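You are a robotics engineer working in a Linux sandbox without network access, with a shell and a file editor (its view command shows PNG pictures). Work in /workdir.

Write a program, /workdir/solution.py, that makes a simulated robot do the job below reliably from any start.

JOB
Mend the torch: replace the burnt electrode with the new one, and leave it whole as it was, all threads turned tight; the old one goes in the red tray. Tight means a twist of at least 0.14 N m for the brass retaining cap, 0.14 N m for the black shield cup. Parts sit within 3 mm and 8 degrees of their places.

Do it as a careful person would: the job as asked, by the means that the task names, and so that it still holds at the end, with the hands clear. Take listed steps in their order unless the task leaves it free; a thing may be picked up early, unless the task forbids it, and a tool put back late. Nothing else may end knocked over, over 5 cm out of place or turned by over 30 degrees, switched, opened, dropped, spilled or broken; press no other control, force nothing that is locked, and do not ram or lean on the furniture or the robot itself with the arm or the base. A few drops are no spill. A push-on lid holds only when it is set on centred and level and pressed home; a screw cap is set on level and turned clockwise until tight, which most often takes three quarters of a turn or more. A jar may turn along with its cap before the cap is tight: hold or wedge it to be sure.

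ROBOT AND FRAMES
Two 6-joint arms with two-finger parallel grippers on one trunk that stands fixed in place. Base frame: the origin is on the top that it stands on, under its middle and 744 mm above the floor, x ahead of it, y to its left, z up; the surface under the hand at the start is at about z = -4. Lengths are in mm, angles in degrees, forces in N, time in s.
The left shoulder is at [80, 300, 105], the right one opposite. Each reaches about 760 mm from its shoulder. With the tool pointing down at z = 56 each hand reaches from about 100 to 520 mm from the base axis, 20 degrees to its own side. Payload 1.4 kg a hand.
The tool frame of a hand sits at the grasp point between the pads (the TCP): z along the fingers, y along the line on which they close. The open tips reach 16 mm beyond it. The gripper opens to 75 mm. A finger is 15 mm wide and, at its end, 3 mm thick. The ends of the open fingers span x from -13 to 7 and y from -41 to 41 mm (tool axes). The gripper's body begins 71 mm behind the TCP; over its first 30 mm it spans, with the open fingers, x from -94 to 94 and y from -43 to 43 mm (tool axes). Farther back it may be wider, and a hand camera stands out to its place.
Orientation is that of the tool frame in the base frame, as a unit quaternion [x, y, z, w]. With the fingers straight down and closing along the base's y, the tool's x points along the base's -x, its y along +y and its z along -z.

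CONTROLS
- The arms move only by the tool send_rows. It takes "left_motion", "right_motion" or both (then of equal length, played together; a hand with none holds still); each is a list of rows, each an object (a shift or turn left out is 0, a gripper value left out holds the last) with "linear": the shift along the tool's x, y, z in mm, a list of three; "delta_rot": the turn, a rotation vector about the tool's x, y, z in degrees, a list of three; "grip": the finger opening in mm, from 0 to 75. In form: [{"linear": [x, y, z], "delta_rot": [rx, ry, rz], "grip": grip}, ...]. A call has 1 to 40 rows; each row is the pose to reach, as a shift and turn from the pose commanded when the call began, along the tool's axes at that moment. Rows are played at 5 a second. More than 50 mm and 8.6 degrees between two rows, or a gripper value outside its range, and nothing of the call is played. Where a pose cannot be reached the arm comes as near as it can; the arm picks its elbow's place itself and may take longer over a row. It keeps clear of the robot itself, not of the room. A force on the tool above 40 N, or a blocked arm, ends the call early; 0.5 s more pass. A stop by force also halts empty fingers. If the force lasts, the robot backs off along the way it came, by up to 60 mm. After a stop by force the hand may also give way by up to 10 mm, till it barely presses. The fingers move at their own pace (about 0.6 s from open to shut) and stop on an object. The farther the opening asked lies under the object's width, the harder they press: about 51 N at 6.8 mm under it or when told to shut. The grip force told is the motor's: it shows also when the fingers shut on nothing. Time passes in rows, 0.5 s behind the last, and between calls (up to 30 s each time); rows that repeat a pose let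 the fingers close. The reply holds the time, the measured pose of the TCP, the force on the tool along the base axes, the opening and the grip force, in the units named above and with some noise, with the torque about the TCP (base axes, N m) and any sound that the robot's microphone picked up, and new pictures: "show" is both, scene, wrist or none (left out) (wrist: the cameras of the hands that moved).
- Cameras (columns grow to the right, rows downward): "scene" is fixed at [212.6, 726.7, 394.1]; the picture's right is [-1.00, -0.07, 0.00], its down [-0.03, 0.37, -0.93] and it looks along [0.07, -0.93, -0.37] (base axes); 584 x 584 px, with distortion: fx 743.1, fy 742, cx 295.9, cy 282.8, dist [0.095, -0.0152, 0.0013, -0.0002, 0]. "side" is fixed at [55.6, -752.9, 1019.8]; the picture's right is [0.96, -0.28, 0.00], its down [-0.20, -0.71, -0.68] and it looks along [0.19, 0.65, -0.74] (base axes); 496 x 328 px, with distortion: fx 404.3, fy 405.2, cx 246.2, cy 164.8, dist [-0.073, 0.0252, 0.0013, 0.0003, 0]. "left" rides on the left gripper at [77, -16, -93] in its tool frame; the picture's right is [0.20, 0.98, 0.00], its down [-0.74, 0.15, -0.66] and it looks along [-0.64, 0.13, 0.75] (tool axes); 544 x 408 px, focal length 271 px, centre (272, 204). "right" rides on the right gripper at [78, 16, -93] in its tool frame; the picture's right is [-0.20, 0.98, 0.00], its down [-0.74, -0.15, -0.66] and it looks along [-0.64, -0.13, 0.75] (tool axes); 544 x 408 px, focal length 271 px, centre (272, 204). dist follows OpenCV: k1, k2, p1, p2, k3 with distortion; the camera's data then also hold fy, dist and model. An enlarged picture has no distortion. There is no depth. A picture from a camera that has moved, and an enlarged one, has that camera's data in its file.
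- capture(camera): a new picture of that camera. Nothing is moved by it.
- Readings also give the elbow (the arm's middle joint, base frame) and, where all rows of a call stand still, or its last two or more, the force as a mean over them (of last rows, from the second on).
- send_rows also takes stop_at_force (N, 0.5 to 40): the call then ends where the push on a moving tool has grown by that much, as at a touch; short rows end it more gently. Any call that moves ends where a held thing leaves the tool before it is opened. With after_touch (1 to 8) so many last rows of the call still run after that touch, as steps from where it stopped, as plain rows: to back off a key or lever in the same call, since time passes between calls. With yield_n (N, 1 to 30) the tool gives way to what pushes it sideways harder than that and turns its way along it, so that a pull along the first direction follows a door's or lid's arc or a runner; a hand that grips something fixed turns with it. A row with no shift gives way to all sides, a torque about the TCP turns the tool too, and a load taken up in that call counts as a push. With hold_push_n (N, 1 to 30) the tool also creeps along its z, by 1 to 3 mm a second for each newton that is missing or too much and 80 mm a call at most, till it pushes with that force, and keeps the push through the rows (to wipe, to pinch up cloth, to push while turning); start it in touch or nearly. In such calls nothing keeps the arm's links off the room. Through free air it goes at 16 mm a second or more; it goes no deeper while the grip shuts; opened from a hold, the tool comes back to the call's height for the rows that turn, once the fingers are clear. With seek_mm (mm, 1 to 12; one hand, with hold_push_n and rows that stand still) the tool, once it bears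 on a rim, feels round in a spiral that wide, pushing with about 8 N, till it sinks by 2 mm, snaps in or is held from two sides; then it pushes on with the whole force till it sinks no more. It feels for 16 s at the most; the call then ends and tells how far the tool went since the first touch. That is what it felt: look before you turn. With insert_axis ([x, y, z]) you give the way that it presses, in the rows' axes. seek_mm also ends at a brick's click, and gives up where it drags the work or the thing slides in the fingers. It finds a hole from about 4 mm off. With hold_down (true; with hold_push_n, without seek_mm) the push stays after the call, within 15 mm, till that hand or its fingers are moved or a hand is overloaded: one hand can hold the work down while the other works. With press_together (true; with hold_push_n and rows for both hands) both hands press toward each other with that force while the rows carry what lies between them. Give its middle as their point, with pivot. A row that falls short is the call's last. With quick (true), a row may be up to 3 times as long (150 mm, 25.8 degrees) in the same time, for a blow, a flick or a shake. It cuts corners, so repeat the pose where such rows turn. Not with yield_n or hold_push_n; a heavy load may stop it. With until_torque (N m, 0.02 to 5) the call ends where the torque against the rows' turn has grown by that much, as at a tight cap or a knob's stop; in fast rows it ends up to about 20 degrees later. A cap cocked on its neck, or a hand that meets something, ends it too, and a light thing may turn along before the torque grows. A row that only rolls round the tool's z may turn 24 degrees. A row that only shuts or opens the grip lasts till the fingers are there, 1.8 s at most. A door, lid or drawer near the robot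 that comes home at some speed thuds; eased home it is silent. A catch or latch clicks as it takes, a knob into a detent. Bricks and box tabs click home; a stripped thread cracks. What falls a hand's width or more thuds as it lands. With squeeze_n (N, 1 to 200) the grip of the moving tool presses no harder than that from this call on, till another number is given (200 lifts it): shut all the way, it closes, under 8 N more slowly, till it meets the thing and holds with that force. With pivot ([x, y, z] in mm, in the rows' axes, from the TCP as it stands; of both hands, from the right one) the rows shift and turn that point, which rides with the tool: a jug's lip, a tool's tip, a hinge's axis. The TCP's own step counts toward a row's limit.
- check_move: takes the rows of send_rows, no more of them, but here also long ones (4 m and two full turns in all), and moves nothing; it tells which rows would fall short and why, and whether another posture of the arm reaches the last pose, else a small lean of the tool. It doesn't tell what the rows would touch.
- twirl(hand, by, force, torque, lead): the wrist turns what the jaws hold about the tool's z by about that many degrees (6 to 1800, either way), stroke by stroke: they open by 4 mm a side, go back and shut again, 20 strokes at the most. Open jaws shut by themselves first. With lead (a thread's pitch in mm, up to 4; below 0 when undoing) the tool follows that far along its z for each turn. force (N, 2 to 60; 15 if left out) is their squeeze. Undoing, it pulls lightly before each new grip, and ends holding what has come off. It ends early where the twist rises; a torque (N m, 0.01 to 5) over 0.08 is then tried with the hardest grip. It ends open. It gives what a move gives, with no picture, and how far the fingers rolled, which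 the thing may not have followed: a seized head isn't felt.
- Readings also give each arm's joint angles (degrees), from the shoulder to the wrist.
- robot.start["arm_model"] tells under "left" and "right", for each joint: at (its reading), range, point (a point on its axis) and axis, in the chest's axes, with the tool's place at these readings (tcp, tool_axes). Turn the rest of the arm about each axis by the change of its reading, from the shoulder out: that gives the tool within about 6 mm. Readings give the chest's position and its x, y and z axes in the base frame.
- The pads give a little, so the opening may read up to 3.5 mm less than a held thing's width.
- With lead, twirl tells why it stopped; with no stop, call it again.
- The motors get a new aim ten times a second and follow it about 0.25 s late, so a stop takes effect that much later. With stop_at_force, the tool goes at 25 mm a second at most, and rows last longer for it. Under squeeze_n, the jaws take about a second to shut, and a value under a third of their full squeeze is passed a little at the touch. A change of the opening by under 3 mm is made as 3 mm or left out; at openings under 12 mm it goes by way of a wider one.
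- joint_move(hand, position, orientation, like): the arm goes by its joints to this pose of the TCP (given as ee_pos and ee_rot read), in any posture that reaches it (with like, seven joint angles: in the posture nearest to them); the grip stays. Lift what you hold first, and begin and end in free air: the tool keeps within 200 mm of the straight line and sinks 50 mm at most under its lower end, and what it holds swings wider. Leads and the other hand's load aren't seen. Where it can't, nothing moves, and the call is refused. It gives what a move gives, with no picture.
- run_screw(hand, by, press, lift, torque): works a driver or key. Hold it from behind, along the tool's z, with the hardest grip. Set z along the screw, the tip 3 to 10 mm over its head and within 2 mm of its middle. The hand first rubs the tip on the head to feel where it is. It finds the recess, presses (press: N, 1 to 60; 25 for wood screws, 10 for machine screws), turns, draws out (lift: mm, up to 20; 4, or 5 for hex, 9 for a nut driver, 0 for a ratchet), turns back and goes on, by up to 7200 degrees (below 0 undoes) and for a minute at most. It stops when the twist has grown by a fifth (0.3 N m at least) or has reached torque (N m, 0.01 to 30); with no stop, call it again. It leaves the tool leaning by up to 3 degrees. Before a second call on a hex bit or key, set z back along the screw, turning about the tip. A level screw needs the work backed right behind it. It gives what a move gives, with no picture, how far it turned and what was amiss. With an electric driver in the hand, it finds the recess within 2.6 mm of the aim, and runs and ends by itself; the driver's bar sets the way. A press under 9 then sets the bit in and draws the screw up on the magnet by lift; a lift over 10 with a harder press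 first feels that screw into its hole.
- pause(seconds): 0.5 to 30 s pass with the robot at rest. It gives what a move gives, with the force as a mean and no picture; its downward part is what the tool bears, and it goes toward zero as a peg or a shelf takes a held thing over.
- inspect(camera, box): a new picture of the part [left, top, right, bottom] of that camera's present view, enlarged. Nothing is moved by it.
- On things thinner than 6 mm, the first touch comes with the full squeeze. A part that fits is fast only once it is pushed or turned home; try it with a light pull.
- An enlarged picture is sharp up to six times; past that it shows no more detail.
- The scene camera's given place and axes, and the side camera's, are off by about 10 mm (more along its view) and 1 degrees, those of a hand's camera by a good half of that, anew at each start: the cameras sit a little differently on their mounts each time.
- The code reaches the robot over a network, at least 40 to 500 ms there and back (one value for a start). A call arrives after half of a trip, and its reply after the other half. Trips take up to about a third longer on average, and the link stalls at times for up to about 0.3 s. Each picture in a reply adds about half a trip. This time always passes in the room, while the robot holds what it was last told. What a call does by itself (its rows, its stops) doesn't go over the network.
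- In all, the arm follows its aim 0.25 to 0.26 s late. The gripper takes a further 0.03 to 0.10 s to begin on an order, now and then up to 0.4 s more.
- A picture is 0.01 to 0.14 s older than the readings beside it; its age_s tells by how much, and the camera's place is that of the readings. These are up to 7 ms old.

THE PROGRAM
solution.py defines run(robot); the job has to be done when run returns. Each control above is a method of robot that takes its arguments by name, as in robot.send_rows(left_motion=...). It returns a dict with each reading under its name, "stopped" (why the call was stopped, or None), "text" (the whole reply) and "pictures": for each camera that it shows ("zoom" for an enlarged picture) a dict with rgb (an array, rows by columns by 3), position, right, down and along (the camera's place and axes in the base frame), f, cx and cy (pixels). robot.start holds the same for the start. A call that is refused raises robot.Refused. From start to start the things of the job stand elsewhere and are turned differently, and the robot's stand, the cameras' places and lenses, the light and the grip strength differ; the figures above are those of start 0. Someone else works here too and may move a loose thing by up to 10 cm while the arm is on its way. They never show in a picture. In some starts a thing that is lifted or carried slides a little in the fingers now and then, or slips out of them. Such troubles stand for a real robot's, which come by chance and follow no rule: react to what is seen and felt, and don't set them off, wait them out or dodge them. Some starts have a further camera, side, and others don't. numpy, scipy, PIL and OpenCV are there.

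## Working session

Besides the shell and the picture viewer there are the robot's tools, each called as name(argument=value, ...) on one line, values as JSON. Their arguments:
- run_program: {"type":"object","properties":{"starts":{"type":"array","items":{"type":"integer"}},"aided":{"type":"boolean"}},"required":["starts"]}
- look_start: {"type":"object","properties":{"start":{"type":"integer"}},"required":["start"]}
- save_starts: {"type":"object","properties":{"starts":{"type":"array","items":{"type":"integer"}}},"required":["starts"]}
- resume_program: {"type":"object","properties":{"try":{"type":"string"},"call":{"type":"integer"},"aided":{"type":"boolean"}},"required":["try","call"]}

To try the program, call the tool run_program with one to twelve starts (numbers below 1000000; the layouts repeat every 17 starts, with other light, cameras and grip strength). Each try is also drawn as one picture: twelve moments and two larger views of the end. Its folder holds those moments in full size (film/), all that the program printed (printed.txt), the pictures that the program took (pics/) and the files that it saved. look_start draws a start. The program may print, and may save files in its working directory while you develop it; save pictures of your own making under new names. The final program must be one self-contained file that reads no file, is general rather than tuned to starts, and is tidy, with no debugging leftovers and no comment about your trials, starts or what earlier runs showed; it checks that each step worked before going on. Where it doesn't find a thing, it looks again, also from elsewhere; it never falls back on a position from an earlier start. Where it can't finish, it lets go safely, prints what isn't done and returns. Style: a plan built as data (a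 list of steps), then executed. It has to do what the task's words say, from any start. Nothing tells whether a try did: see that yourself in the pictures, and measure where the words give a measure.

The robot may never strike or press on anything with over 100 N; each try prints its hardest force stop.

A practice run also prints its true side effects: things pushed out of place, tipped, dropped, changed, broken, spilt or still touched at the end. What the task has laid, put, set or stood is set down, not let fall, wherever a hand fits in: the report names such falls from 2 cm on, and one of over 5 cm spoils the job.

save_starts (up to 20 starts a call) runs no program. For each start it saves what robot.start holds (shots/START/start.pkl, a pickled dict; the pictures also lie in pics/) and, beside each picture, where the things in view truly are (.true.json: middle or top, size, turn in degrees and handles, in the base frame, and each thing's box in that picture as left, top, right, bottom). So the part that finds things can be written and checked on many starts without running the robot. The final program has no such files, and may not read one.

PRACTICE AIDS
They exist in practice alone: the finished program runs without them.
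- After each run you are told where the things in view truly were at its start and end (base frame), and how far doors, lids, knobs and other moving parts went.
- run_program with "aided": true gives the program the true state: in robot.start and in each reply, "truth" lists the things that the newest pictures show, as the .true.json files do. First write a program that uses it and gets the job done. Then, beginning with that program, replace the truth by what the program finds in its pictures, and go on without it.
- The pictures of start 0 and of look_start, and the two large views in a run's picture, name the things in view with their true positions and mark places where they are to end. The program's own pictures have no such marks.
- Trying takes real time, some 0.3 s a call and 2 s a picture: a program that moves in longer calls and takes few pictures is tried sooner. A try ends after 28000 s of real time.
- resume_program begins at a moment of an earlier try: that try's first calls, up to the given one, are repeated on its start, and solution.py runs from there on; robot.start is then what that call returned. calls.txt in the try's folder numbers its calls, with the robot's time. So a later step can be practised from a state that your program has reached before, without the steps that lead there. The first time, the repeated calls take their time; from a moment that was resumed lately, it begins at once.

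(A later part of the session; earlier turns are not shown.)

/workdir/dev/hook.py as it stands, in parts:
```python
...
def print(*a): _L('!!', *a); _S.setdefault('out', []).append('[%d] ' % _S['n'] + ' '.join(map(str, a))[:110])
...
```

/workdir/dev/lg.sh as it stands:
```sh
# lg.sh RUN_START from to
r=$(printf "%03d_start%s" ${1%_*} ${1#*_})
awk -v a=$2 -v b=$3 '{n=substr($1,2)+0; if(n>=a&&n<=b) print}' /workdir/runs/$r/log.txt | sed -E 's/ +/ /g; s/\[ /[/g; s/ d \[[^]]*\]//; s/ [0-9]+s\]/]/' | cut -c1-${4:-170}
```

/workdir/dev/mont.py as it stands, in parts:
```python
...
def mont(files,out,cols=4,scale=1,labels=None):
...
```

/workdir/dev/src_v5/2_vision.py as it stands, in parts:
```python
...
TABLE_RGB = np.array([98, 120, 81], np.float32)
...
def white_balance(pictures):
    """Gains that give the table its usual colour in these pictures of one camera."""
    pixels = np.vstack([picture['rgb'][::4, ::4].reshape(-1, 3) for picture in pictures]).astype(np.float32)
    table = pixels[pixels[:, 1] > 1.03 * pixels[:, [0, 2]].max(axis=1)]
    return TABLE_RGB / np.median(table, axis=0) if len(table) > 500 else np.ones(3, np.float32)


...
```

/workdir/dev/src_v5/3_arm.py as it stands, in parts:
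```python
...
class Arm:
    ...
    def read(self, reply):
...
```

```bash
cd /workdir && for d in runs/01[78]_* runs/024_*; do echo -n "$(basename $d | sed 's/_start/:/') $(grep -h '  cal ' $d/log.txt | awk '{printf "%s/", $4}') "; done; echo; grep -h ROBOT runs/0[12]*/log.txt | sed 's/^[^R]*ROBOT//; s/[0-9.]\+/N/g' | cut -c1-150 | sort | uniq -c | sort -rn | head -20; sed -n 40,80p runs/025_start50/calls.txt | awk '{printf "%s:%s ", $1,$4}'; echo; grep -h -A14 'STEP calibrate the left' runs/024_start33/log.txt | cut -c1-150
```

```text
017:20 9/11/ 017:21 11/11/ 017:25 9/9/ 017:27 10/11/ 017:28 9/9/ 017:29 9/11/ 017:31 9/10/ 017:32 11/11/ 018:17 11/9/ 018:18 9/10/ 018:19 11/9/ 018:22 11/10/ 024:33 6/11/ 024:34 11/9/ 024:35 9/9/ 024:36 11/9/ 024:37 9/11/ 024:38 10/11/ 024:39 11/11/ 024:40 11/11/ 024:41 9/11/ 024:42 9/9/ 
     85  None ['hardest press of base, trunk or arm so far: N N', 'stops so far: N']
     55  stopped in row N (right hand): the torque grew by the amount asked; the commanded pose is now the measured one ['stopped in row N (right hand): the t
     19  stopped in row N (right hand): the held thing left the tool; the commanded pose is now the measured one ['stopped in row N (right hand): the held thi
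     16  stopped in row N (left hand): the torque grew by the amount asked; the commanded pose is now the measured one ['stopped in row N (left hand): the tor
      5  stopped in row N (left hand): the held thing left the tool; the commanded pose is now the measured one ['stopped in row N (left hand): the held thing
      3  None ['the left forearm leant on something, up to N N', 'stops so far: N']
      3  None ['stops so far: N, the hardest at N N']
      3  None ['heard: thud']
      2  stopped in row N (left hand): the arm was blocked (forearm on something outside); the commanded pose is now the measured one ['the left forearm leant
      2  None ['the left forearm leant on something, up to N N', 'hardest press of base, trunk or arm so far: N N', 'stops so far: N']
      1  stopped in row N (right hand): the force on the tool passed its limit at N N (the readings are from after the stop); the commanded pose is now the me
      1  None ['the left forearm leant on something, up to N N']
40:capture 41:inspect 42:send_rows 43:inspect 44:send_rows 45:send_rows 46:send_rows 47:inspect 48:send_rows 49:inspect 50:send_rows 51:inspect 52:send_rows 53:inspect 54:send_rows 55:inspect 56:send_rows 57:inspect 58:send_rows 59:inspect 60:send_rows 61:inspect 62:send_rows 63:inspect 64:send_rows 65:inspect 66:send_rows 67:inspect 68:send_rows 69:inspect 70:send_rows 71:inspect 72:send_rows 73:inspect 74:send_rows 75:inspect 76:send_rows 77:inspect 78:send_rows 79:inspect 80:send_rows 
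[44 52s] STEP calibrate the left arm / calibrate cpu 6
[47 64s]   measure torch [47] q 0.93 at [ 6.3 17.4 65.5] lean 0.87 d [-0.8 -0.4  5.2  6.3 17.4  0.6] 
[49 68s]   measure torch [49] q 0.93 at [-1.5 -1.  65. ] lean 0.14 d [ 0.1  0.1  0.2 -1.5 -1.   0.1] 
[51 71s]   measure torch [51] q 0.92 at [-1.1  0.2 65.8] lean 0.20 d [ 0.2 -0.1 -0.  -1.1  0.2  0.9] 
[53 74s]   measure torch [53] q 0.91 at [ 1.  -0.1 65.5] lean 0.04 d [-0.   0.   0.1  1.  -0.1  0.6] 
[55 78s]   measure torch [55] q 0.89 at [-1.  -0.8 64.3] lean 0.14 d [ 0.  -0.1  0.  -1.  -0.8 -0.6] 
[57 83s]   measure torch [57] q 0.91 at [ 0.6  5.8 58.5] lean 1.22 d [ 1.2  0.4  0.3  0.6  5.8 -6.4] 
[57 83s]   cal 6 rms*10 [1.2 1.3 1.  4.8 6.  3.4] err [-0.4 -0.8 -3.9 36.3 -6.6 -0.7  0.6 -0.8  0.4  1.4 -0.7 -0.7  0.  -0.2  0.  -0.1 -0.2  0.  -0.2 
[57 83s] STEP calibrate the right arm / calibrate cpu 9
[59 87s]   measure torch [59] q 0.97 at [ 6.3  4.2 55.8] lean 2.75 d [-1.2  2.5 -0.2  6.3  4.2 -9.1] 
[61 92s]   measure torch [61] q 0.90 at [-0.9  1.7 66.6] lean 0.67 d [-0.7 -0.1  0.  -0.9  1.7  1.7] 
[63 95s]   measure torch [63] q 0.91 at [ 0.3  0.6 65.2] lean 0.54 d [ 0.2 -0.5  0.2  0.3  0.6  0.3] 
[65 98s]   measure torch [65] q 0.91 at [-0.  -0.6 65.7] lean 0.15 d [-0.1 -0.  -0.2 -0.  -0.6  0.8] 
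[67 102s]   measure torch [67] q 0.95 at [-0.5 -0.1 64.9] lean 0.21 d [-0.1 -0.2  0.1 -0.5 -0.1 -0. ] 
[69 106s]   measure torch [69] q 0.95 at [ 0.4 -1.4 65.1] lean 0.46 d [ 0.5  0.1 -0.2  0.4 -1.4  0.2] 
```

```bash
cd /workdir && grep -H -E 'leant on|passed its limit' runs/0[12]*/log.txt | cut -c1-220; grep -l 'hardest press' runs/0[12]*/log.txt; for d in runs/024_*; do grep -h 'wrench True' $d/log.txt | sed 's/.*, //; s/]//' | tr '\n' ' '; done
```

```text
runs/017_start27/log.txt:[545 1032s]      ROBOT stopped in row 5 (right hand): the force on the tool passed its limit at 56 N (the readings are from after the stop); the commanded pose is now the measured one ['stops so 
runs/023_start22/log.txt:[662 1253s]      ROBOT None ['the left forearm leant on something, up to 13 N']
runs/023_start22/log.txt:[664 1254s]      ROBOT stopped in row 5 (left hand): the arm was blocked (forearm on something outside); the commanded pose is now the measured one ['the left forearm leant on something, up to 35
runs/023_start22/log.txt:[665 1256s]      ROBOT None ['the left forearm leant on something, up to 4 N', 'stops so far: 1']
runs/023_start22/log.txt:[666 1258s]      ROBOT None ['the left forearm leant on something, up to 4 N', 'stops so far: 1']
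runs/023_start22/log.txt:[667 1274s]      ROBOT None ['the left forearm leant on something, up to 6 N', 'stops so far: 1']
runs/023_start22/log.txt:[669 1276s]      ROBOT stopped in row 9 (left hand): the arm was blocked (forearm on something outside); the commanded pose is now the measured one ['the left forearm leant on something, up to 44
runs/023_start22/log.txt:[670 1278s]      ROBOT None ['the left forearm leant on something, up to 15 N', 'hardest press of base, trunk or arm so far: 43 N', 'stops so far: 2']
runs/023_start22/log.txt:[671 1280s]      ROBOT None ['the left forearm leant on something, up to 15 N', 'hardest press of base, trunk or arm so far: 43 N', 'stops so far: 2']
runs/023_start22/log.txt
0.42 0.67 0.42 0.5 0.5 0.49 0.44 0.59 0.35 0.56 0.5 0.39 0.5 0.49 0.49 0.51 0.48 0.5 0.55 0.55 
```

```bash
cd /workdir && sh dev/lg.sh 23_22 640 672 170; cat dev/calls.py; python3 dev/calls.py 23_22 left 655 670
```

```text
[641] measure nozzle [641] q 0.87 at [85.8 61.8 12.7] lean 0.40 TRUE@634 [85.8 62.9 12. ] tilt 0
[643] measure nozzle [643] q 0.92 at [85.7 61.4 11.7] lean 0.42 TRUE@634 [85.8 62.9 12. ] tilt 0
[643] measure nozzle [641, 643] q 0.89 at [86. 61.1 11.5] lean 0.41 TRUE@634 [85.8 62.9 12. ] tilt 0
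[646] move 3 calls, miss [-0.1 0.2 0.1 0.2 0.3 -0. ]
[647] shut left nozzle 20.60 F [-0.5 0.6 -0.5]
[648] INJECT drop nozzle over table
[650] !! While trying to put the nozzle on: the nozzle has slipped out of the fingers
[652] STEP put the nozzle on / locate cpu 107
[655] measure nozzle [654, 655] q 0.70 at [-0.2 0.8 101.3] lean 2.55 TRUE@634 [85.8 62.9 12. ] tilt 0
[661] examine nozzle [108.6 80.5 8.2] True [109.5 79.4 6.8] lean 110.30 TRUE@634 [85.8 62.9 12. ] tilt 0
[661] STEP put the nozzle on / mount cpu 112
[661] grasp nozzle cost 49.85 left q [9.9 39.9 94.9 69.5 54.2 51.4] pitch 40.00
[661] grasp nozzle cost 57.76 left q [40.2 16.9 111.2 53.1 87.8 -91.2] pitch 0.00
[661] grasp nozzle cost 79.16 left q [33.4 35.9 85.4 69.7 89.1 -8. ] pitch 10.00
[661] grasp nozzle cost 49.85 left q [9.9 39.9 94.9 69.5 54.2 51.4] pitch 40.00
[662] ROBOT None ['the left forearm leant on something, up to 13 N']
[663] measure nozzle [663] q 0.75 at [107.5 81.1 7.9] lean 111.16 TRUE@634 [85.8 62.9 12. ] tilt 0
[664] ROBOT stopped in row 5 (left hand): the arm was blocked (forearm on something outside); the commanded pose is now the measured one ['the left forearm leant on somet
[664] !! While trying to put the nozzle on: the left hand was held up
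[665] ROBOT None ['the left forearm leant on something, up to 4 N', 'stops so far: 1']
[666] ROBOT None ['the left forearm leant on something, up to 4 N', 'stops so far: 1']
[666] STEP put the nozzle on / locate cpu 123
[666] STEP put the nozzle on / mount cpu 123
[666] grasp nozzle cost 53.95 left q [9.7 39.5 95.6 69.4 54.3 51.1] pitch 40.00
[666] grasp nozzle cost 57.49 left q [40.2 16.3 111.7 53.1 87.8 -91.2] pitch 0.00
[666] grasp nozzle cost 78.70 left q [33.4 35.4 86.4 69.3 89.1 -8. ] pitch 10.00
[666] grasp nozzle cost 53.95 left q [9.7 39.5 95.6 69.4 54.3 51.1] pitch 40.00
[667] ROBOT None ['the left forearm leant on something, up to 6 N', 'stops so far: 1']
[668] measure nozzle [668] q 0.74 at [107.7 80.7 8.9] lean 111.00 TRUE@634 [85.8 62.9 12. ] tilt 0
[669] ROBOT stopped in row 9 (left hand): the arm was blocked (forearm on something outside); the commanded pose is now the measured one ['the left forearm leant on somet
[669] !! While trying to put the nozzle on: the left hand was held up
[670] ROBOT None ['the left forearm leant on something, up to 15 N', 'hardest press of base, trunk or arm so far: 43 N', 'stops so far: 2']
[671] ROBOT None ['the left forearm leant on something, up to 15 N', 'hardest press of base, trunk or arm so far: 43 N', 'stops so far: 2']
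[671] STEP put the nozzle on / locate cpu 134
[671] STEP put the nozzle on / mount cpu 134
[671] grasp nozzle cost 57.93 left q [9.7 39.4 95.5 69.5 54.3 51.2] pitch 40.00
[671] grasp nozzle cost 57.49 left q [40.2 16.3 111.5 53.4 87.8 -91.2] pitch 0.00
[671] grasp nozzle cost 81.25 left q [33.4 35.4 86.2 69.5 89.1 -8. ] pitch 10.00
[671] grasp nozzle cost 57.49 left q [40.2 16.3 111.5 53.4 87.8 -91.2] pitch 0.00
[672] ROBOT None ['hardest press of base, trunk or arm so far: 43 N', 'stops so far: 2']
# calls.py RUN hand from to
exec(open('/workdir/dev/lib.py').read())
R=Run(sys.argv[1]);h=sys.argv[2]
for n in range(int(sys.argv[3]),int(sys.argv[4])+1):
    nm,kw,r=R.rec[n-1]
    if nm=='send_rows': print(n,r['clock'],str(kw).replace('_motion','').replace("'",''),(r['stopped'] or '')[:62],r[h+'_ee_pos'],'F',r[h+'_ft_force'],'w',r[h+'_gripper_width'],r[h+'_grip_force'],[l[:80] for l in r['text'].split('\n') if not l.startswith(('left_','right_','chest','clock','stop')) and 'joints allow' not in l])
656 1228.7 {left: 7}  [274.3, 136.8, 187.4] F [-1.6, 0.1, -0.9] w 75.0 0.0 []
658 1231.4 {left: 7}  [321.6, 147.7, 128.6] F [0.0, 0.7, 1.5] w 75.0 0.1 []
660 1234.7 {left: 12}  [306.8, 127.2, 126.7] F [1.5, -0.1, 0.7] w 75.0 0.1 []
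662 1252.6 {left: 28}  [337.9, 124.4, 97.6] F [-3.9, 0.7, 4.4] w 37.0 0.0 ['the left forearm leant on something, up to 13 N']
664 1254.3 {left: 21} stopped in row 5 (left hand): the arm was blocked (forearm on  [335.2, 125.9, 93.5] F [-2.2, -0.1, -0.5] w 37.0 0.1 ['the left forearm leant on something, up to 35 N']
665 1255.8 {left: 3}  [335.2, 126.0, 93.5] F [-2.1, -0.9, 0.8] w 49.0 0.0 ['the left forearm leant on something, up to 4 N']
666 1257.7 {left: 6}  [336.2, 126.4, 174.8] F [0.4, 0.2, -0.2] w 49.0 0.0 ['the left forearm leant on something, up to 4 N']
667 1273.5 {left: 18}  [335.5, 124.5, 92.7] F [-1.3, 0.5, 2.0] w 39.2 0.1 ['the left forearm leant on something, up to 6 N']
669 1276.2 {left: 20} stopped in row 9 (left hand): the arm was blocked (forearm on  [335.2, 126.3, 86.3] F [-3.6, -0.9, 4.6] w 39.2 0.0 ['the left forearm leant on something, up to 44 N', 'hardest press of base, trunk or arm so far: 43 N']
670 1277.7 {left: 3}  [334.7, 126.2, 87.0] F [-3.2, -0.3, 4.7] w 51.1 0.1 ['the left forearm leant on something, up to 15 N', 'hardest press of base, trunk or arm so far: 43 N']
```

View /workdir/runs/023_start22/film.png

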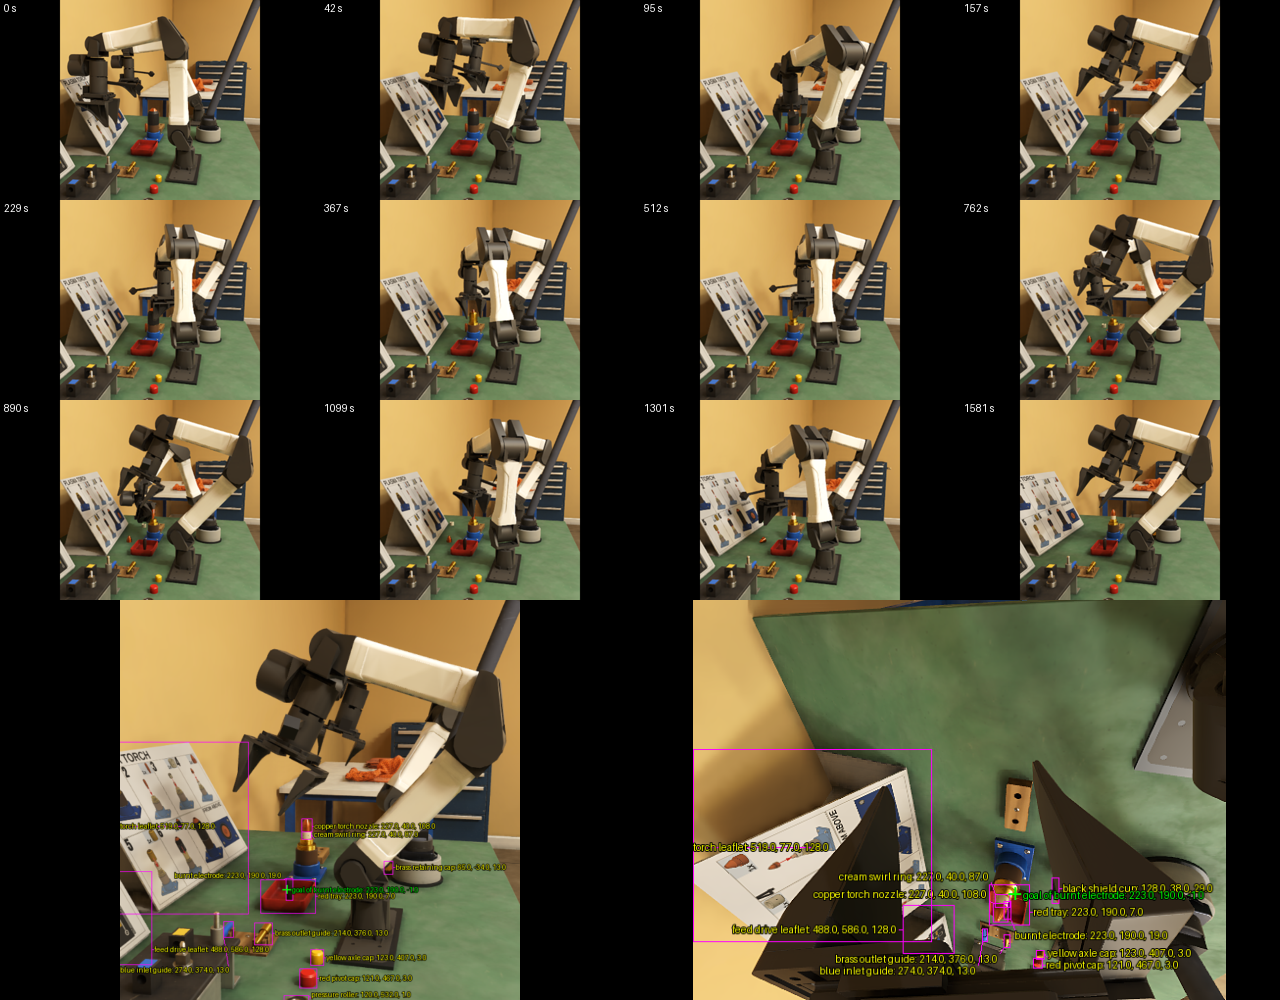

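run_program(starts=[52,53,54,55,56,57,59,1060,2061,3062])

```text
start 52: the program ran to its end; ended at 1270 s after 644 calls; force stops 0; side effects: none; picture: runs/026_start52/film.png
truly, at the start (base frame, mm): new electrode middle [290.0, -190.0, 12.0], turned -6.0 degrees; black shield cup middle [347.0, -43.0, 88.0], turned -89.0 degrees; red tray top [344.0, 107.0, -4.0], turned -89.0 degrees; blue inlet guide middle [395.0, 292.0, 10.0], turned -179.0 degrees; brass outlet guide middle [334.0, 294.0, 10.0], turned 1.0 degrees; yellow axle cap middle [244.0, 325.0, 0.0], turned 91.0 degrees; red pivot cap middle [242.0, 385.0, 0.0], turned 91.0 degrees; red tray middle [344.0, 107.0, 4.0], turned -89.0 degrees; torch leaflet middle [589.0, -94.0, 125.0], turned -83.0 degrees; feed drive leaflet middle [609.0, 503.0, 125.0], turned -89.0 degrees; pressure arm middle [319.0, 689.0, 12.0], turned 1.0 degrees
truly, at the end (base frame, mm): new electrode middle [347.0, -42.0, 84.0], turned 11.0 degrees; black shield cup middle [347.0, -43.0, 88.0], turned 7.0 degrees; burnt electrode middle [347.0, 106.0, 3.0], turned -95.0 degrees; red tray top [344.0, 107.0, -4.0], turned -89.0 degrees; yellow axle cap middle [244.0, 325.0, 0.0], turned 91.0 degrees; brass outlet guide middle [334.0, 294.0, 10.0], turned 1.0 degrees; red pivot cap middle [242.0, 385.0, 0.0], turned 91.0 degrees; blue inlet guide middle [395.0, 292.0, 10.0], turned -179.0 degrees; pressure roller middle [241.0, 450.0, -2.0], turned -89.0 degrees; red tray middle [344.0, 107.0, 4.0], turned -89.0 degrees; black roll knob middle [239.0, 520.0, 4.0], turned 91.0 degrees; square-bored drive roll middle [238.0, 595.0, -2.0], turned -89.0 degrees; feed drive leaflet middle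 [609.0, 503.0, 125.0], turned -89.0 degrees
The torch is mended.

start 53: the program ran to its end; ended at 1431 s after 700 calls; force stops 0; side effects: none; picture: runs/026_start53/film.png
truly, at the start (base frame, mm): new electrode middle [141.0, -178.0, 18.0], turned 21.0 degrees; black shield cup middle [261.0, -30.0, 95.0], turned -102.0 degrees; red tray top [292.0, 116.0, 2.0], turned -102.0 degrees; blue inlet guide middle [384.0, 284.0, 16.0], turned 168.0 degrees; brass outlet guide middle [326.0, 300.0, 16.0], turned -12.0 degrees; yellow axle cap middle [245.0, 351.0, 6.0], turned 78.0 degrees; red pivot cap middle [257.0, 410.0, 6.0], turned 78.0 degrees; red tray middle [292.0, 116.0, 10.0], turned -102.0 degrees; pressure roller middle [271.0, 474.0, 4.0], turned -102.0 degrees; feed drive leaflet middle [641.0, 441.0, 131.0], turned -102.0 degrees; black roll knob middle [285.0, 542.0, 10.0], turned 78.0 degrees; torch leaflet middle [517.0, -2.0, 131.0], turned -104.0 degrees; pressure arm middle [401.0, 689.0, 18.0], turned -12.0 degrees
truly, at the end (base frame, mm): new electrode middle [261.0, -30.0, 90.0], turned -40.0 degrees; black shield cup middle [261.0, -30.0, 95.0], turned 14.0 degrees; burnt electrode middle [295.0, 114.0, 9.0], turned -118.0 degrees; red tray top [292.0, 116.0, 2.0], turned -102.0 degrees; brass outlet guide middle [326.0, 300.0, 16.0], turned -12.0 degrees; yellow axle cap middle [245.0, 351.0, 6.0], turned 78.0 degrees; red pivot cap middle [257.0, 410.0, 6.0], turned 78.0 degrees; blue inlet guide middle [384.0, 284.0, 16.0], turned 168.0 degrees; pressure roller middle [271.0, 474.0, 4.0], turned -102.0 degrees; red tray middle [292.0, 116.0, 10.0], turned -102.0 degrees; black roll knob middle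 [285.0, 542.0, 10.0], turned 78.0 degrees; torch leaflet middle [517.0, -2.0, 131.0], turned -104.0 degrees; feed drive leaflet middle [641.0, 441.0, 131.0], turned -102.0 degrees
While trying to put the swirl ring on: the fingers shut to 0 mm, not on the swirl ring
The torch is mended.

start 54: the program ran to its end; ended at 1311 s after 646 calls; force stops 0; side effects: none; picture: runs/026_start54/film.png
truly, at the start (base frame, mm): new electrode middle [149.0, -149.0, 16.0], turned 161.0 degrees; black shield cup middle [241.0, -51.0, 93.0], turned -103.0 degrees; red tray top [276.0, 95.0, 0.0], turned -103.0 degrees; blue inlet guide middle [372.0, 260.0, 14.0], turned 167.0 degrees; brass outlet guide middle [315.0, 278.0, 14.0], turned -13.0 degrees; yellow axle cap middle [235.0, 331.0, 4.0], turned 77.0 degrees; red pivot cap middle [249.0, 389.0, 4.0], turned 77.0 degrees; feed drive leaflet middle [633.0, 411.0, 129.0], turned -103.0 degrees; red tray middle [276.0, 95.0, 8.0], turned -103.0 degrees; torch leaflet middle [506.0, -16.0, 129.0], turned -108.0 degrees; pressure arm middle [400.0, 664.0, 16.0], turned -13.0 degrees
truly, at the end (base frame, mm): new electrode middle [242.0, -51.0, 88.0], turned 108.0 degrees; black shield cup middle [241.0, -51.0, 93.0], turned 12.0 degrees; burnt electrode middle [275.0, 85.0, 7.0], turned 60.0 degrees; red tray top [276.0, 95.0, 0.0], turned -103.0 degrees; yellow axle cap middle [235.0, 331.0, 4.0], turned 77.0 degrees; brass outlet guide middle [315.0, 278.0, 14.0], turned -13.0 degrees; red pivot cap middle [249.0, 389.0, 4.0], turned 77.0 degrees; blue inlet guide middle [372.0, 260.0, 14.0], turned 167.0 degrees; red tray middle [276.0, 95.0, 8.0], turned -103.0 degrees; feed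 drive leaflet middle [633.0, 411.0, 129.0], turned -103.0 degrees; torch leaflet middle [506.0, -16.0, 129.0], turned -108.0 degrees
The torch is mended.

start 55: the program ran to its end; ended at 496 s after 318 calls; force stops 0; side effects: none; picture: runs/026_start55/film.png
truly, at the start (base frame, mm): new electrode middle [296.0, -177.0, 12.0], turned -150.0 degrees; black shield cup middle [282.0, -13.0, 88.0], turned -96.0 degrees; red tray top [297.0, 136.0, -4.0], turned -96.0 degrees; blue inlet guide middle [369.0, 313.0, 10.0], turned 175.0 degrees; brass outlet guide middle [310.0, 323.0, 10.0], turned -6.0 degrees; torch leaflet middle [487.0, -97.0, 125.0], turned -92.0 degrees; yellow axle cap middle [224.0, 364.0, 0.0], turned 84.0 degrees; red tray middle [297.0, 136.0, 4.0], turned -96.0 degrees; red pivot cap middle [229.0, 424.0, 0.0], turned 84.0 degrees; feed drive leaflet middle [607.0, 497.0, 125.0], turned -96.0 degrees; pressure arm middle [342.0, 717.0, 11.0], turned -6.0 degrees
truly, at the end (base frame, mm): new electrode middle [296.0, -177.0, 12.0], turned -150.0 degrees; black shield cup middle [282.0, -13.0, 88.0], turned -96.0 degrees; red tray top [297.0, 136.0, -4.0], turned -96.0 degrees; brass outlet guide middle [310.0, 323.0, 10.0], turned -6.0 degrees; yellow axle cap middle [224.0, 364.0, 0.0], turned 84.0 degrees; blue inlet guide middle [369.0, 313.0, 10.0], turned 175.0 degrees; red pivot cap middle [229.0, 424.0, 0.0], turned 84.0 degrees; red tray middle [297.0, 136.0, 4.0], turned -96.0 degrees; pressure roller middle [236.0, 489.0, -2.0], turned -96.0 degrees; torch leaflet middle [487.0, -97.0, 125.0], turned -92.0 degrees; black roll knob middle [243.0, 558.0, 4.0], turned 84.0 degrees; square-bored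 drive roll middle [250.0, 633.0, -2.0], turned -96.0 degrees; feed drive leaflet middle [607.0, 497.0, 125.0], turned -96.0 degrees
While trying to look over the table: the left camera does not see its fingertips
While trying to look over the table: the left camera does not see its fingertips
While trying to look over the table: the left camera does not see its fingertips
While trying to look over the table: the left camera does not see its fingertips
While trying to look over the table: the left camera does not see its fingertips
While trying to look over the table: the left camera does not see its fingertips
Not done: look over the table; calibrate the left arm; calibrate the right arm; map the table; find the tray; find the new electrode; map the table round them; take the shield cup off; take the retaining cap off; take the nozzle off; take the swirl ring off; put the burnt electrode in the tray; put the new electrode in; put the swirl ring on; put the nozzle on; screw the retaining cap on; screw the shield cup on; see that the burnt electrode is in the tray

start 56: the program ran to its end; ended at 1320 s after 654 calls; force stops 0; side effects: none; picture: runs/026_start56/film.png
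truly, at the start (base frame, mm): new electrode middle [280.0, -43.0, 12.0], turned -109.0 degrees; black shield cup middle [226.0, 40.0, 88.0], turned -89.0 degrees; red tray top [223.0, 190.0, -4.0], turned -89.0 degrees; blue inlet guide middle [274.0, 374.0, 10.0], turned -179.0 degrees; brass outlet guide middle [214.0, 376.0, 10.0], turned 1.0 degrees; red tray middle [223.0, 190.0, 4.0], turned -89.0 degrees; torch leaflet middle [465.0, 74.0, 124.0], turned -81.0 degrees; feed drive leaflet middle [488.0, 586.0, 124.0], turned -89.0 degrees; black roll knob middle [118.0, 602.0, 4.0], turned 91.0 degrees; square-bored drive roll middle [117.0, 677.0, -2.0], turned -89.0 degrees
truly, at the end (base frame, mm): new electrode middle [227.0, 40.0, 84.0], turned -93.0 degrees; black shield cup middle [226.0, 40.0, 88.0], turned 20.0 degrees; burnt electrode middle [226.0, 189.0, 2.0], turned -88.0 degrees; red tray top [223.0, 190.0, -4.0], turned -89.0 degrees; brass outlet guide middle [214.0, 376.0, 10.0], turned 1.0 degrees; blue inlet guide middle [274.0, 374.0, 10.0], turned -179.0 degrees; yellow axle cap middle [123.0, 407.0, 0.0], turned 91.0 degrees; red pivot cap middle [121.0, 467.0, 0.0], turned 91.0 degrees; red tray middle [223.0, 190.0, 4.0], turned -89.0 degrees; pressure roller middle [120.0, 532.0, -2.0], turned -89.0 degrees; black roll knob middle [118.0, 602.0, 4.0], turned 91.0 degrees; feed drive leaflet middle [488.0, 586.0, 124.0], turned -89.0 degrees; torch leaflet middle [465.0, 74.0, 124.0], turned -81.0 degrees; square-bored drive roll middle [117.0, 677.0, -2.0], turned -89.0 degrees
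The torch is mended.

start 57: the program ran to its end; ended at 1387 s after 666 calls; force stops 0; side effects: none; picture: runs/026_start57/film.png
truly, at the start (base frame, mm): new electrode middle [83.0, -119.0, 20.0], turned -75.0 degrees; black shield cup middle [184.0, -22.0, 96.0], turned -96.0 degrees; red tray top [199.0, 127.0, 4.0], turned -96.0 degrees; torch leaflet middle [434.0, -195.0, 133.0], turned -99.0 degrees; blue inlet guide middle [273.0, 303.0, 18.0], turned 174.0 degrees; brass outlet guide middle [213.0, 313.0, 18.0], turned -6.0 degrees; feed drive leaflet middle [512.0, 486.0, 133.0], turned -96.0 degrees; red tray middle [199.0, 127.0, 12.0], turned -96.0 degrees; yellow axle cap middle [127.0, 356.0, 8.0], turned 84.0 degrees; black roll knob middle [148.0, 550.0, 12.0], turned 84.0 degrees; square-bored drive roll middle [155.0, 624.0, 6.0], turned -96.0 degrees
truly, at the end (base frame, mm): new electrode middle [184.0, -23.0, 92.0], turned -137.0 degrees; black shield cup middle [184.0, -22.0, 96.0], turned 21.0 degrees; burnt electrode middle [195.0, 130.0, 10.0], turned 93.0 degrees; red tray top [199.0, 127.0, 4.0], turned -96.0 degrees; brass outlet guide middle [213.0, 313.0, 18.0], turned -6.0 degrees; blue inlet guide middle [273.0, 303.0, 18.0], turned 174.0 degrees; yellow axle cap middle [127.0, 356.0, 8.0], turned 84.0 degrees; torch leaflet middle [434.0, -195.0, 133.0], turned -99.0 degrees; red tray middle [199.0, 127.0, 12.0], turned -96.0 degrees; pressure roller middle [140.0, 480.0, 6.0], turned -96.0 degrees; black roll knob middle [148.0, 550.0, 12.0], turned 84.0 degrees; feed drive leaflet middle [512.0, 486.0, 133.0], turned -96.0 degrees; square-bored drive roll middle [155.0, 624.0, 6.0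], turned -96.0 degrees
The torch is mended.

start 59: the program ran to its end; ended at 1318 s after 642 calls; force stops 0; side effects: none; picture: runs/026_start59/film.png
truly, at the start (base frame, mm): new electrode middle [282.0, -175.0, 20.0], turned -135.0 degrees; black shield cup middle [264.0, -9.0, 96.0], turned -93.0 degrees; red tray top [272.0, 140.0, 4.0], turned -93.0 degrees; blue inlet guide middle [337.0, 320.0, 18.0], turned 177.0 degrees; brass outlet guide middle [277.0, 327.0, 18.0], turned -3.0 degrees; red tray middle [272.0, 140.0, 12.0], turned -93.0 degrees; yellow axle cap middle [189.0, 365.0, 8.0], turned 87.0 degrees; red pivot cap middle [192.0, 425.0, 8.0], turned 87.0 degrees; feed drive leaflet middle [566.0, 515.0, 133.0], turned -93.0 degrees; pressure roller middle [195.0, 490.0, 6.0], turned -93.0 degrees; torch leaflet middle [493.0, -30.0, 133.0], turned -103.0 degrees; black roll knob middle [199.0, 560.0, 12.0], turned 87.0 degrees; square-bored drive roll middle [203.0, 635.0, 6.0], turned -93.0 degrees
truly, at the end (base frame, mm): new electrode middle [264.0, -10.0, 92.0], turned -80.0 degrees; black shield cup middle [264.0, -9.0, 96.0], turned -13.0 degrees; burnt electrode middle [274.0, 142.0, 10.0], turned -89.0 degrees; red tray top [272.0, 140.0, 4.0], turned -93.0 degrees; brass outlet guide middle [277.0, 327.0, 18.0], turned -3.0 degrees; yellow axle cap middle [189.0, 365.0, 8.0], turned 87.0 degrees; blue inlet guide middle [337.0, 320.0, 18.0], turned 177.0 degrees; red tray middle [272.0, 140.0, 12.0], turned -93.0 degrees; pressure roller middle [195.0, 490.0, 6.0], turned -93.0 degrees; black roll knob middle [199.0, 560.0, 12.0], turned 87.0 degrees; square-bored drive roll middle [203.0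, 635.0, 6.0], turned -93.0 degrees; torch leaflet middle [493.0, -30.0, 133.0], turned -103.0 degrees; feed drive leaflet middle [566.0, 515.0, 133.0], turned -93.0 degrees
While trying to put the burnt electrode in the tray: the left hand was held up
The torch is mended.

start 1060: the program ran to its end; ended at 1316 s after 682 calls; force stops 0; side effects: none; picture: runs/026_start1060/film.png
truly, at the start (base frame, mm): new electrode middle [83.0, -119.0, 19.0], turned -75.0 degrees; black shield cup middle [184.0, -22.0, 95.0], turned -96.0 degrees; blue inlet guide middle [273.0, 303.0, 17.0], turned 174.0 degrees; brass outlet guide middle [213.0, 313.0, 17.0], turned -6.0 degrees; feed drive leaflet middle [512.0, 486.0, 132.0], turned -96.0 degrees; red tray middle [199.0, 127.0, 11.0], turned -96.0 degrees; yellow axle cap middle [127.0, 356.0, 7.0], turned 84.0 degrees; red pivot cap middle [134.0, 415.0, 7.0], turned 84.0 degrees; torch leaflet middle [422.0, -178.0, 132.0], turned -108.0 degrees; pressure roller middle [140.0, 480.0, 5.0], turned -96.0 degrees; black roll knob middle [148.0, 550.0, 11.0], turned 84.0 degrees; square-bored drive roll middle [155.0, 624.0, 5.0], turned -96.0 degrees
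truly, at the end (base frame, mm): new electrode middle [184.0, -23.0, 91.0], turned -137.0 degrees; black shield cup middle [184.0, -22.0, 95.0], turned 24.0 degrees; burnt electrode middle [202.0, 127.0, 10.0], turned -89.0 degrees; red tray top [199.0, 127.0, 3.0], turned -96.0 degrees; brass outlet guide middle [213.0, 313.0, 17.0], turned -6.0 degrees; blue inlet guide middle [273.0, 303.0, 17.0], turned 174.0 degrees; yellow axle cap middle [127.0, 356.0, 7.0], turned 84.0 degrees; red pivot cap middle [134.0, 415.0, 7.0], turned 84.0 degrees; red tray middle [199.0, 127.0, 11.0], turned -96.0 degrees; torch leaflet middle [422.0, -178.0, 132.0], turned -108.0 degrees; pressure roller middle [140.0, 480.0, 5.0], turned -96.0 degrees; black roll knob middle [148.0, 550.0, 11.0], turned 84.0 degrees; feed drive leaflet middle [512.0, 486.0, 132.0], turned -96.0 degrees; square-bored drive roll middle [155.0, 624.0, 5.0], turned -96.0 degrees
While trying to take the shield cup off: the shield cup does not come up
While trying to put the swirl ring on: the fingers shut to 0 mm, not on the swirl ring
The torch is mended.

start 2061: the program ran to its end; ended at 1371 s after 650 calls; force stops 0; side effects: none; picture: runs/026_start2061/film.png
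truly, at the start (base frame, mm): new electrode middle [296.0, -177.0, 11.0], turned -150.0 degrees; black shield cup middle [282.0, -13.0, 87.0], turned -96.0 degrees; red tray top [297.0, 136.0, -5.0], turned -96.0 degrees; blue inlet guide middle [369.0, 313.0, 9.0], turned 175.0 degrees; brass outlet guide middle [310.0, 323.0, 9.0], turned -6.0 degrees; torch leaflet middle [487.0, -97.0, 124.0], turned -93.0 degrees; yellow axle cap middle [224.0, 364.0, -1.0], turned 84.0 degrees; red tray middle [297.0, 136.0, 3.0], turned -96.0 degrees; red pivot cap middle [229.0, 424.0, -1.0], turned 84.0 degrees; pressure roller middle [236.0, 489.0, -3.0], turned -96.0 degrees; feed drive leaflet middle [607.0, 497.0, 124.0], turned -96.0 degrees; black roll knob middle [243.0, 558.0, 3.0], turned 84.0 degrees; square-bored drive roll middle [250.0, 633.0, -3.0], turned -96.0 degrees; pressure arm middle [342.0, 717.0, 11.0], turned -6.0 degrees
truly, at the end (base frame, mm): new electrode middle [282.0, -13.0, 83.0], turned -97.0 degrees; black shield cup middle [282.0, -13.0, 87.0], turned 21.0 degrees; burnt electrode middle [298.0, 137.0, 2.0], turned 0.0 degrees; red tray top [297.0, 136.0, -5.0], turned -96.0 degrees; brass outlet guide middle [310.0, 323.0, 9.0], turned -6.0 degrees; yellow axle cap middle [224.0, 364.0, -1.0], turned 84.0 degrees; blue inlet guide middle [369.0, 313.0, 9.0], turned 175.0 degrees; red pivot cap middle [229.0, 424.0, -1.0], turned 84.0 degrees; red tray middle [297.0, 136.0, 3.0], turned -96.0 degrees; pressure roller middle [236.0, 489.0, -3.0], turned -96.0 degrees; black roll knob middle [243.0, 558.0, 3.0], turned 84.0 degrees; torch leaflet middle [487.0, -97.0, 124.0], turned -93.0 degrees; square-bored drive roll middle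 [250.0, 633.0, -3.0], turned -96.0 degrees; feed drive leaflet middle [607.0, 497.0, 124.0], turned -96.0 degrees
The torch is mended.

start 3062: the program ran to its end; ended at 1454 s after 687 calls; force stops 0; side effects: none; picture: runs/026_start3062/film.png
truly, at the start (base frame, mm): new electrode middle [141.0, -178.0, 16.0], turned 21.0 degrees; black shield cup middle [261.0, -30.0, 92.0], turned -102.0 degrees; red tray top [292.0, 116.0, 0.0], turned -102.0 degrees; blue inlet guide middle [384.0, 284.0, 14.0], turned 168.0 degrees; brass outlet guide middle [326.0, 300.0, 14.0], turned -12.0 degrees; yellow axle cap middle [245.0, 351.0, 4.0], turned 78.0 degrees; red pivot cap middle [257.0, 410.0, 4.0], turned 78.0 degrees; red tray middle [292.0, 116.0, 8.0], turned -102.0 degrees; pressure roller middle [271.0, 474.0, 2.0], turned -102.0 degrees; feed drive leaflet middle [641.0, 441.0, 128.0], turned -102.0 degrees; black roll knob middle [285.0, 542.0, 8.0], turned 78.0 degrees; torch leaflet middle [517.0, -2.0, 128.0], turned -104.0 degrees; square-bored drive roll middle [301.0, 615.0, 2.0], turned -102.0 degrees; pressure arm middle [401.0, 689.0, 15.0], turned -12.0 degrees
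truly, at the end (base frame, mm): new electrode middle [261.0, -31.0, 88.0], turned -53.0 degrees; black shield cup middle [261.0, -30.0, 92.0], turned 49.0 degrees; burnt electrode middle [296.0, 114.0, 6.0], turned -119.0 degrees; red tray top [292.0, 116.0, 0.0], turned -102.0 degrees; yellow axle cap middle [245.0, 351.0, 4.0], turned 78.0 degrees; brass outlet guide middle [326.0, 300.0, 14.0], turned -12.0 degrees; red pivot cap middle [257.0, 410.0, 4.0], turned 78.0 degrees; blue inlet guide middle [384.0, 284.0, 14.0], turned 168.0 degrees; pressure roller middle [271.0, 474.0, 2.0], turned -102.0 degrees; red tray middle [292.0, 116.0, 8.0], turned -102.0 degrees; black roll knob middle [285.0, 542.0, 8.0], turned 78.0 degrees; square-bored drive roll middle [301.0, 615.0, 2.0], turned -102.0 degrees; torch leaflet middle [517.0, -2.0, 128.0], turned -104.0 degrees; feed drive leaflet middle [641.0, 441.0, 128.0], turned -102.0 degrees
While trying to take the retaining cap off: the retaining cap has slipped out of the fingers
While trying to screw the shield cup on: the shield cup is not where it was
The torch is mended.
```

```bash
cd /workdir && ls runs/026_start55/pics | head -14; cat dev/mont.py; python3 - <<'EOF'
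exec(open('/workdir/dev/lib.py').read())
fs=sorted([f for f in glob.glob('runs/026_start55/pics/*.png') if '/000_' not in f],key=lambda f:int(os.path.basename(f).split('_')[0]))[:12]
mont([np.array(Image.open(f).convert('RGB')) for f in fs[:9]],'v/a.png',3,.7,[os.path.basename(f) for f in fs[:9]])
EOF
```

```text
000_left.json
000_left.png
000_right.json
000_right.png
000_scene.json
000_scene.png
000_side.json
000_side.png
005_left.json
005_left.png
006_zoom.json
006_zoom.png
008_zoom.json
008_zoom.png
import sys
from PIL import Image, ImageDraw
def mont(files,out,cols=4,scale=1,labels=None):
    ims=[Image.open(f).convert('RGB') if isinstance(f,str) else Image.fromarray(f) for f in files]
    w=int(max(i.width for i in ims)*scale);h=int(max(i.height for i in ims)*scale)
    rows=(len(ims)+cols-1)//cols
    M=Image.new('RGB',(w*cols,h*rows))
    for k,i in enumerate(ims):
        i=i.resize((int(i.width*scale),int(i.height*scale)),Image.LANCZOS)
        l=labels[k] if labels else (files[k][-40:] if isinstance(files[k],str) else str(k))
        ImageDraw.Draw(i).text((2,2),l,fill=(255,255,0))
        M.paste(i,((k%cols)*w,(k//cols)*h))
    M.save(out)
if __name__=='__main__':
    mont(sys.argv[4:],sys.argv[1],int(sys.argv[2]),float(sys.argv[3]))
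```

View /workdir/v/a.png

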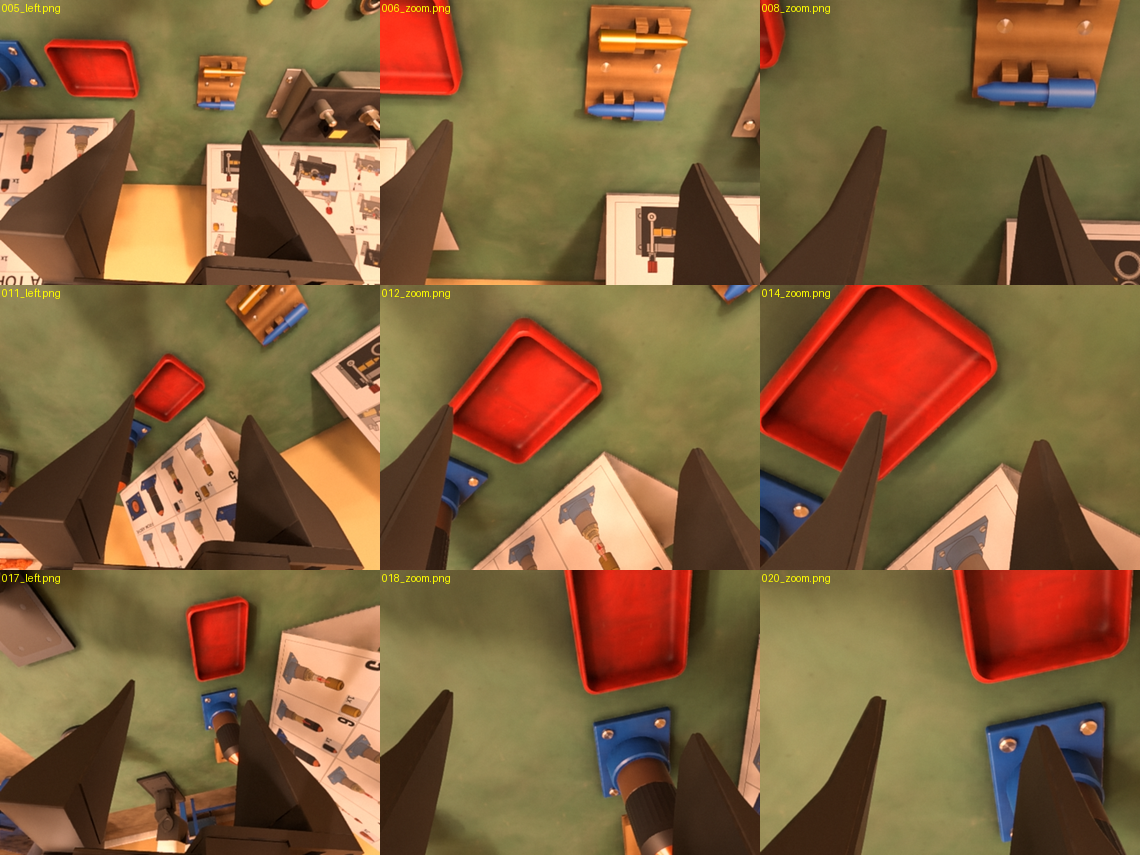

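```bash
cd /workdir && cat > dev/wb.py <<'EOF'
exec(open('/workdir/dev/lib.py').read())
def overviews(d,h,n=4):
    fs=sorted([f for f in glob.glob(d+'/pics/*_%s.png'%h) if '/000_' not in f],key=lambda f:int(os.path.basename(f).split('_')[0]))[:n]
    return [{'rgb':np.array(Image.open(f).convert('RGB'))} for f in fs]
def runs():
    seen={}
    for d in sorted(glob.glob('/workdir/runs/0*')):
        if int(os.path.basename(d)[:3])>=12 and len(overviews(d,'right',1)) or d.endswith('start55'): seen[d.split('start')[1]]=d
    return seen
if __name__=='__main__':
  rows=[]
  for s,d in runs().items():
    for h in('left','right'):
        P=overviews(d,h)
        if not P: continue
        px=np.vstack([p['rgb'][::4,::4].reshape(-1,3) for p in P]).astype(np.float32)
        share=np.mean(px[:,1]>1.03*px[:,[0,2]].max(1));t=TABLE_RGB/white_balance(P)
        rows.append((t[0]/t[1],t[2]/t[1],t[1],share,s+h[0]))
  rows.sort()
  for r in rows[:5]+rows[-12:]: print('R/G %.2f B/G %.2f G %3.0f share %.3f %s'%r)
  A=np.array([r[:4] for r in rows]);print(len(A),A.mean(0),A.std(0),A.min(0),A.max(0))
EOF
python3 dev/wb.py; python3 -c "
from PIL import Image;import numpy as np
a=np.array(Image.open('/workdir/runs/026_start55/pics/011_left.png').convert('RGB'));print(np.median(a[20:120,20:200].reshape(-1,3),0),np.median(a[300:330,60:140].reshape(-1,3),0))"
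```

```text
R/G 0.76 B/G 0.70 G 115 share 0.430 5r
R/G 0.78 B/G 0.71 G 129 share 0.349 40r
R/G 0.79 B/G 0.70 G 121 share 0.378 53r
R/G 0.79 B/G 0.70 G 116 share 0.304 5l
R/G 0.79 B/G 0.72 G 121 share 0.399 4l
R/G 0.86 B/G 0.65 G 109 share 0.365 44l
R/G 0.86 B/G 0.63 G 131 share 0.398 29l
R/G 0.86 B/G 0.69 G 148 share 0.475 50l
R/G 0.87 B/G 0.68 G 129 share 0.366 50r
R/G 0.87 B/G 0.68 G 129 share 0.415 20r
R/G 0.87 B/G 0.66 G 114 share 0.392 57l
R/G 0.87 B/G 0.70 G 138 share 0.334 58r
R/G 0.87 B/G 0.63 G 108 share 0.382 56r
R/G 0.87 B/G 0.65 G 110 share 0.401 39r
R/G 0.88 B/G 0.67 G 130 share 0.362 27l
R/G 0.88 B/G 0.67 G 123 share 0.383 4r
R/G 0.90 B/G 0.64 G 109 share 0.458 1r
117 [  0.83   0.67 122.8    0.39] [ 0.02  0.02 10.43  0.06] [ 0.76  0.61 98.    0.  ] [  0.9    0.72 158.     0.49]
[134. 124.  75.] [65. 41. 26.]
```

```bash
cd /workdir && python3 dev/mont.py v/a.png 4 .5 runs/026_start55/pics/000_{scene,left,right,side}.png runs/026_start2061/pics/000_{scene,left,right}.png; df -h /workdir | tail -1
```

```text
/dev/vda        252G  5.3G   76G   7% /
```

View /workdir/v/a.png

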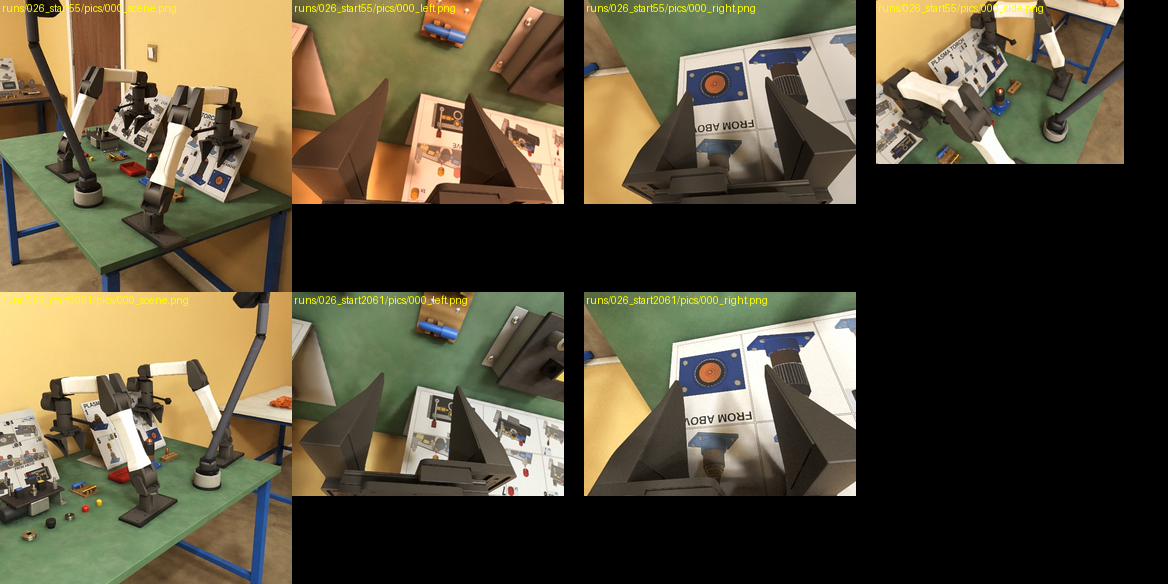

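save_starts(starts=[100,101,102,103,104,105,106,107,108,109,110,111,112,113,114,115,116,117,118,119])

```text
shots/100: start.pkl, pics/000_scene.true.json, pics/000_right.true.json, pics/000_left.true.json, pics/000_side.true.json
shots/101: start.pkl, pics/000_scene.true.json, pics/000_right.true.json, pics/000_left.true.json, pics/000_side.true.json
shots/102: start.pkl, pics/000_scene.true.json, pics/000_right.true.json, pics/000_left.true.json, pics/000_side.true.json
shots/103: start.pkl, pics/000_scene.true.json, pics/000_right.true.json, pics/000_left.true.json, pics/000_side.true.json
shots/104: start.pkl, pics/000_scene.true.json, pics/000_right.true.json, pics/000_left.true.json, pics/000_side.true.json
shots/105: start.pkl, pics/000_scene.true.json, pics/000_right.true.json, pics/000_left.true.json, pics/000_side.true.json
shots/106: start.pkl, pics/000_scene.true.json, pics/000_right.true.json, pics/000_left.true.json, pics/000_side.true.json
shots/107: start.pkl, pics/000_scene.true.json, pics/000_right.true.json, pics/000_left.true.json, pics/000_side.true.json
shots/108: start.pkl, pics/000_scene.true.json, pics/000_right.true.json, pics/000_left.true.json, pics/000_side.true.json
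shots/109: start.pkl, pics/000_scene.true.json, pics/000_right.true.json, pics/000_left.true.json, pics/000_side.true.json
shots/110: start.pkl, pics/000_scene.true.json, pics/000_right.true.json, pics/000_left.true.json, pics/000_side.true.json
shots/111: start.pkl, pics/000_scene.true.json, pics/000_right.true.json, pics/000_left.true.json, pics/000_side.true.json
shots/112: start.pkl, pics/000_scene.true.json, pics/000_right.true.json, pics/000_left.true.json, pics/000_side.true.json
shots/113: start.pkl, pics/000_scene.true.json, pics/000_right.true.json, pics/000_left.true.json, pics/000_side.true.json
shots/114: start.pkl, pics/000_scene.true.json, pics/000_right.true.json, pics/000_left.true.json, pics/000_side.true.json
shots/115: start.pkl, pics/000_scene.true.json, pics/000_right.true.json, pics/000_left.true.json, pics/000_side.true.json
shots/116: start.pkl, pics/000_scene.true.json, pics/000_right.true.json, pics/000_left.true.json, pics/000_side.true.json
shots/117: start.pkl, pics/000_scene.true.json, pics/000_right.true.json, pics/000_left.true.json, pics/000_side.true.json
shots/118: start.pkl, pics/000_scene.true.json, pics/000_right.true.json, pics/000_left.true.json, pics/000_side.true.json
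shots/119: start.pkl, pics/000_scene.true.json, pics/000_right.true.json, pics/000_left.true.json, pics/000_side.true.json
```

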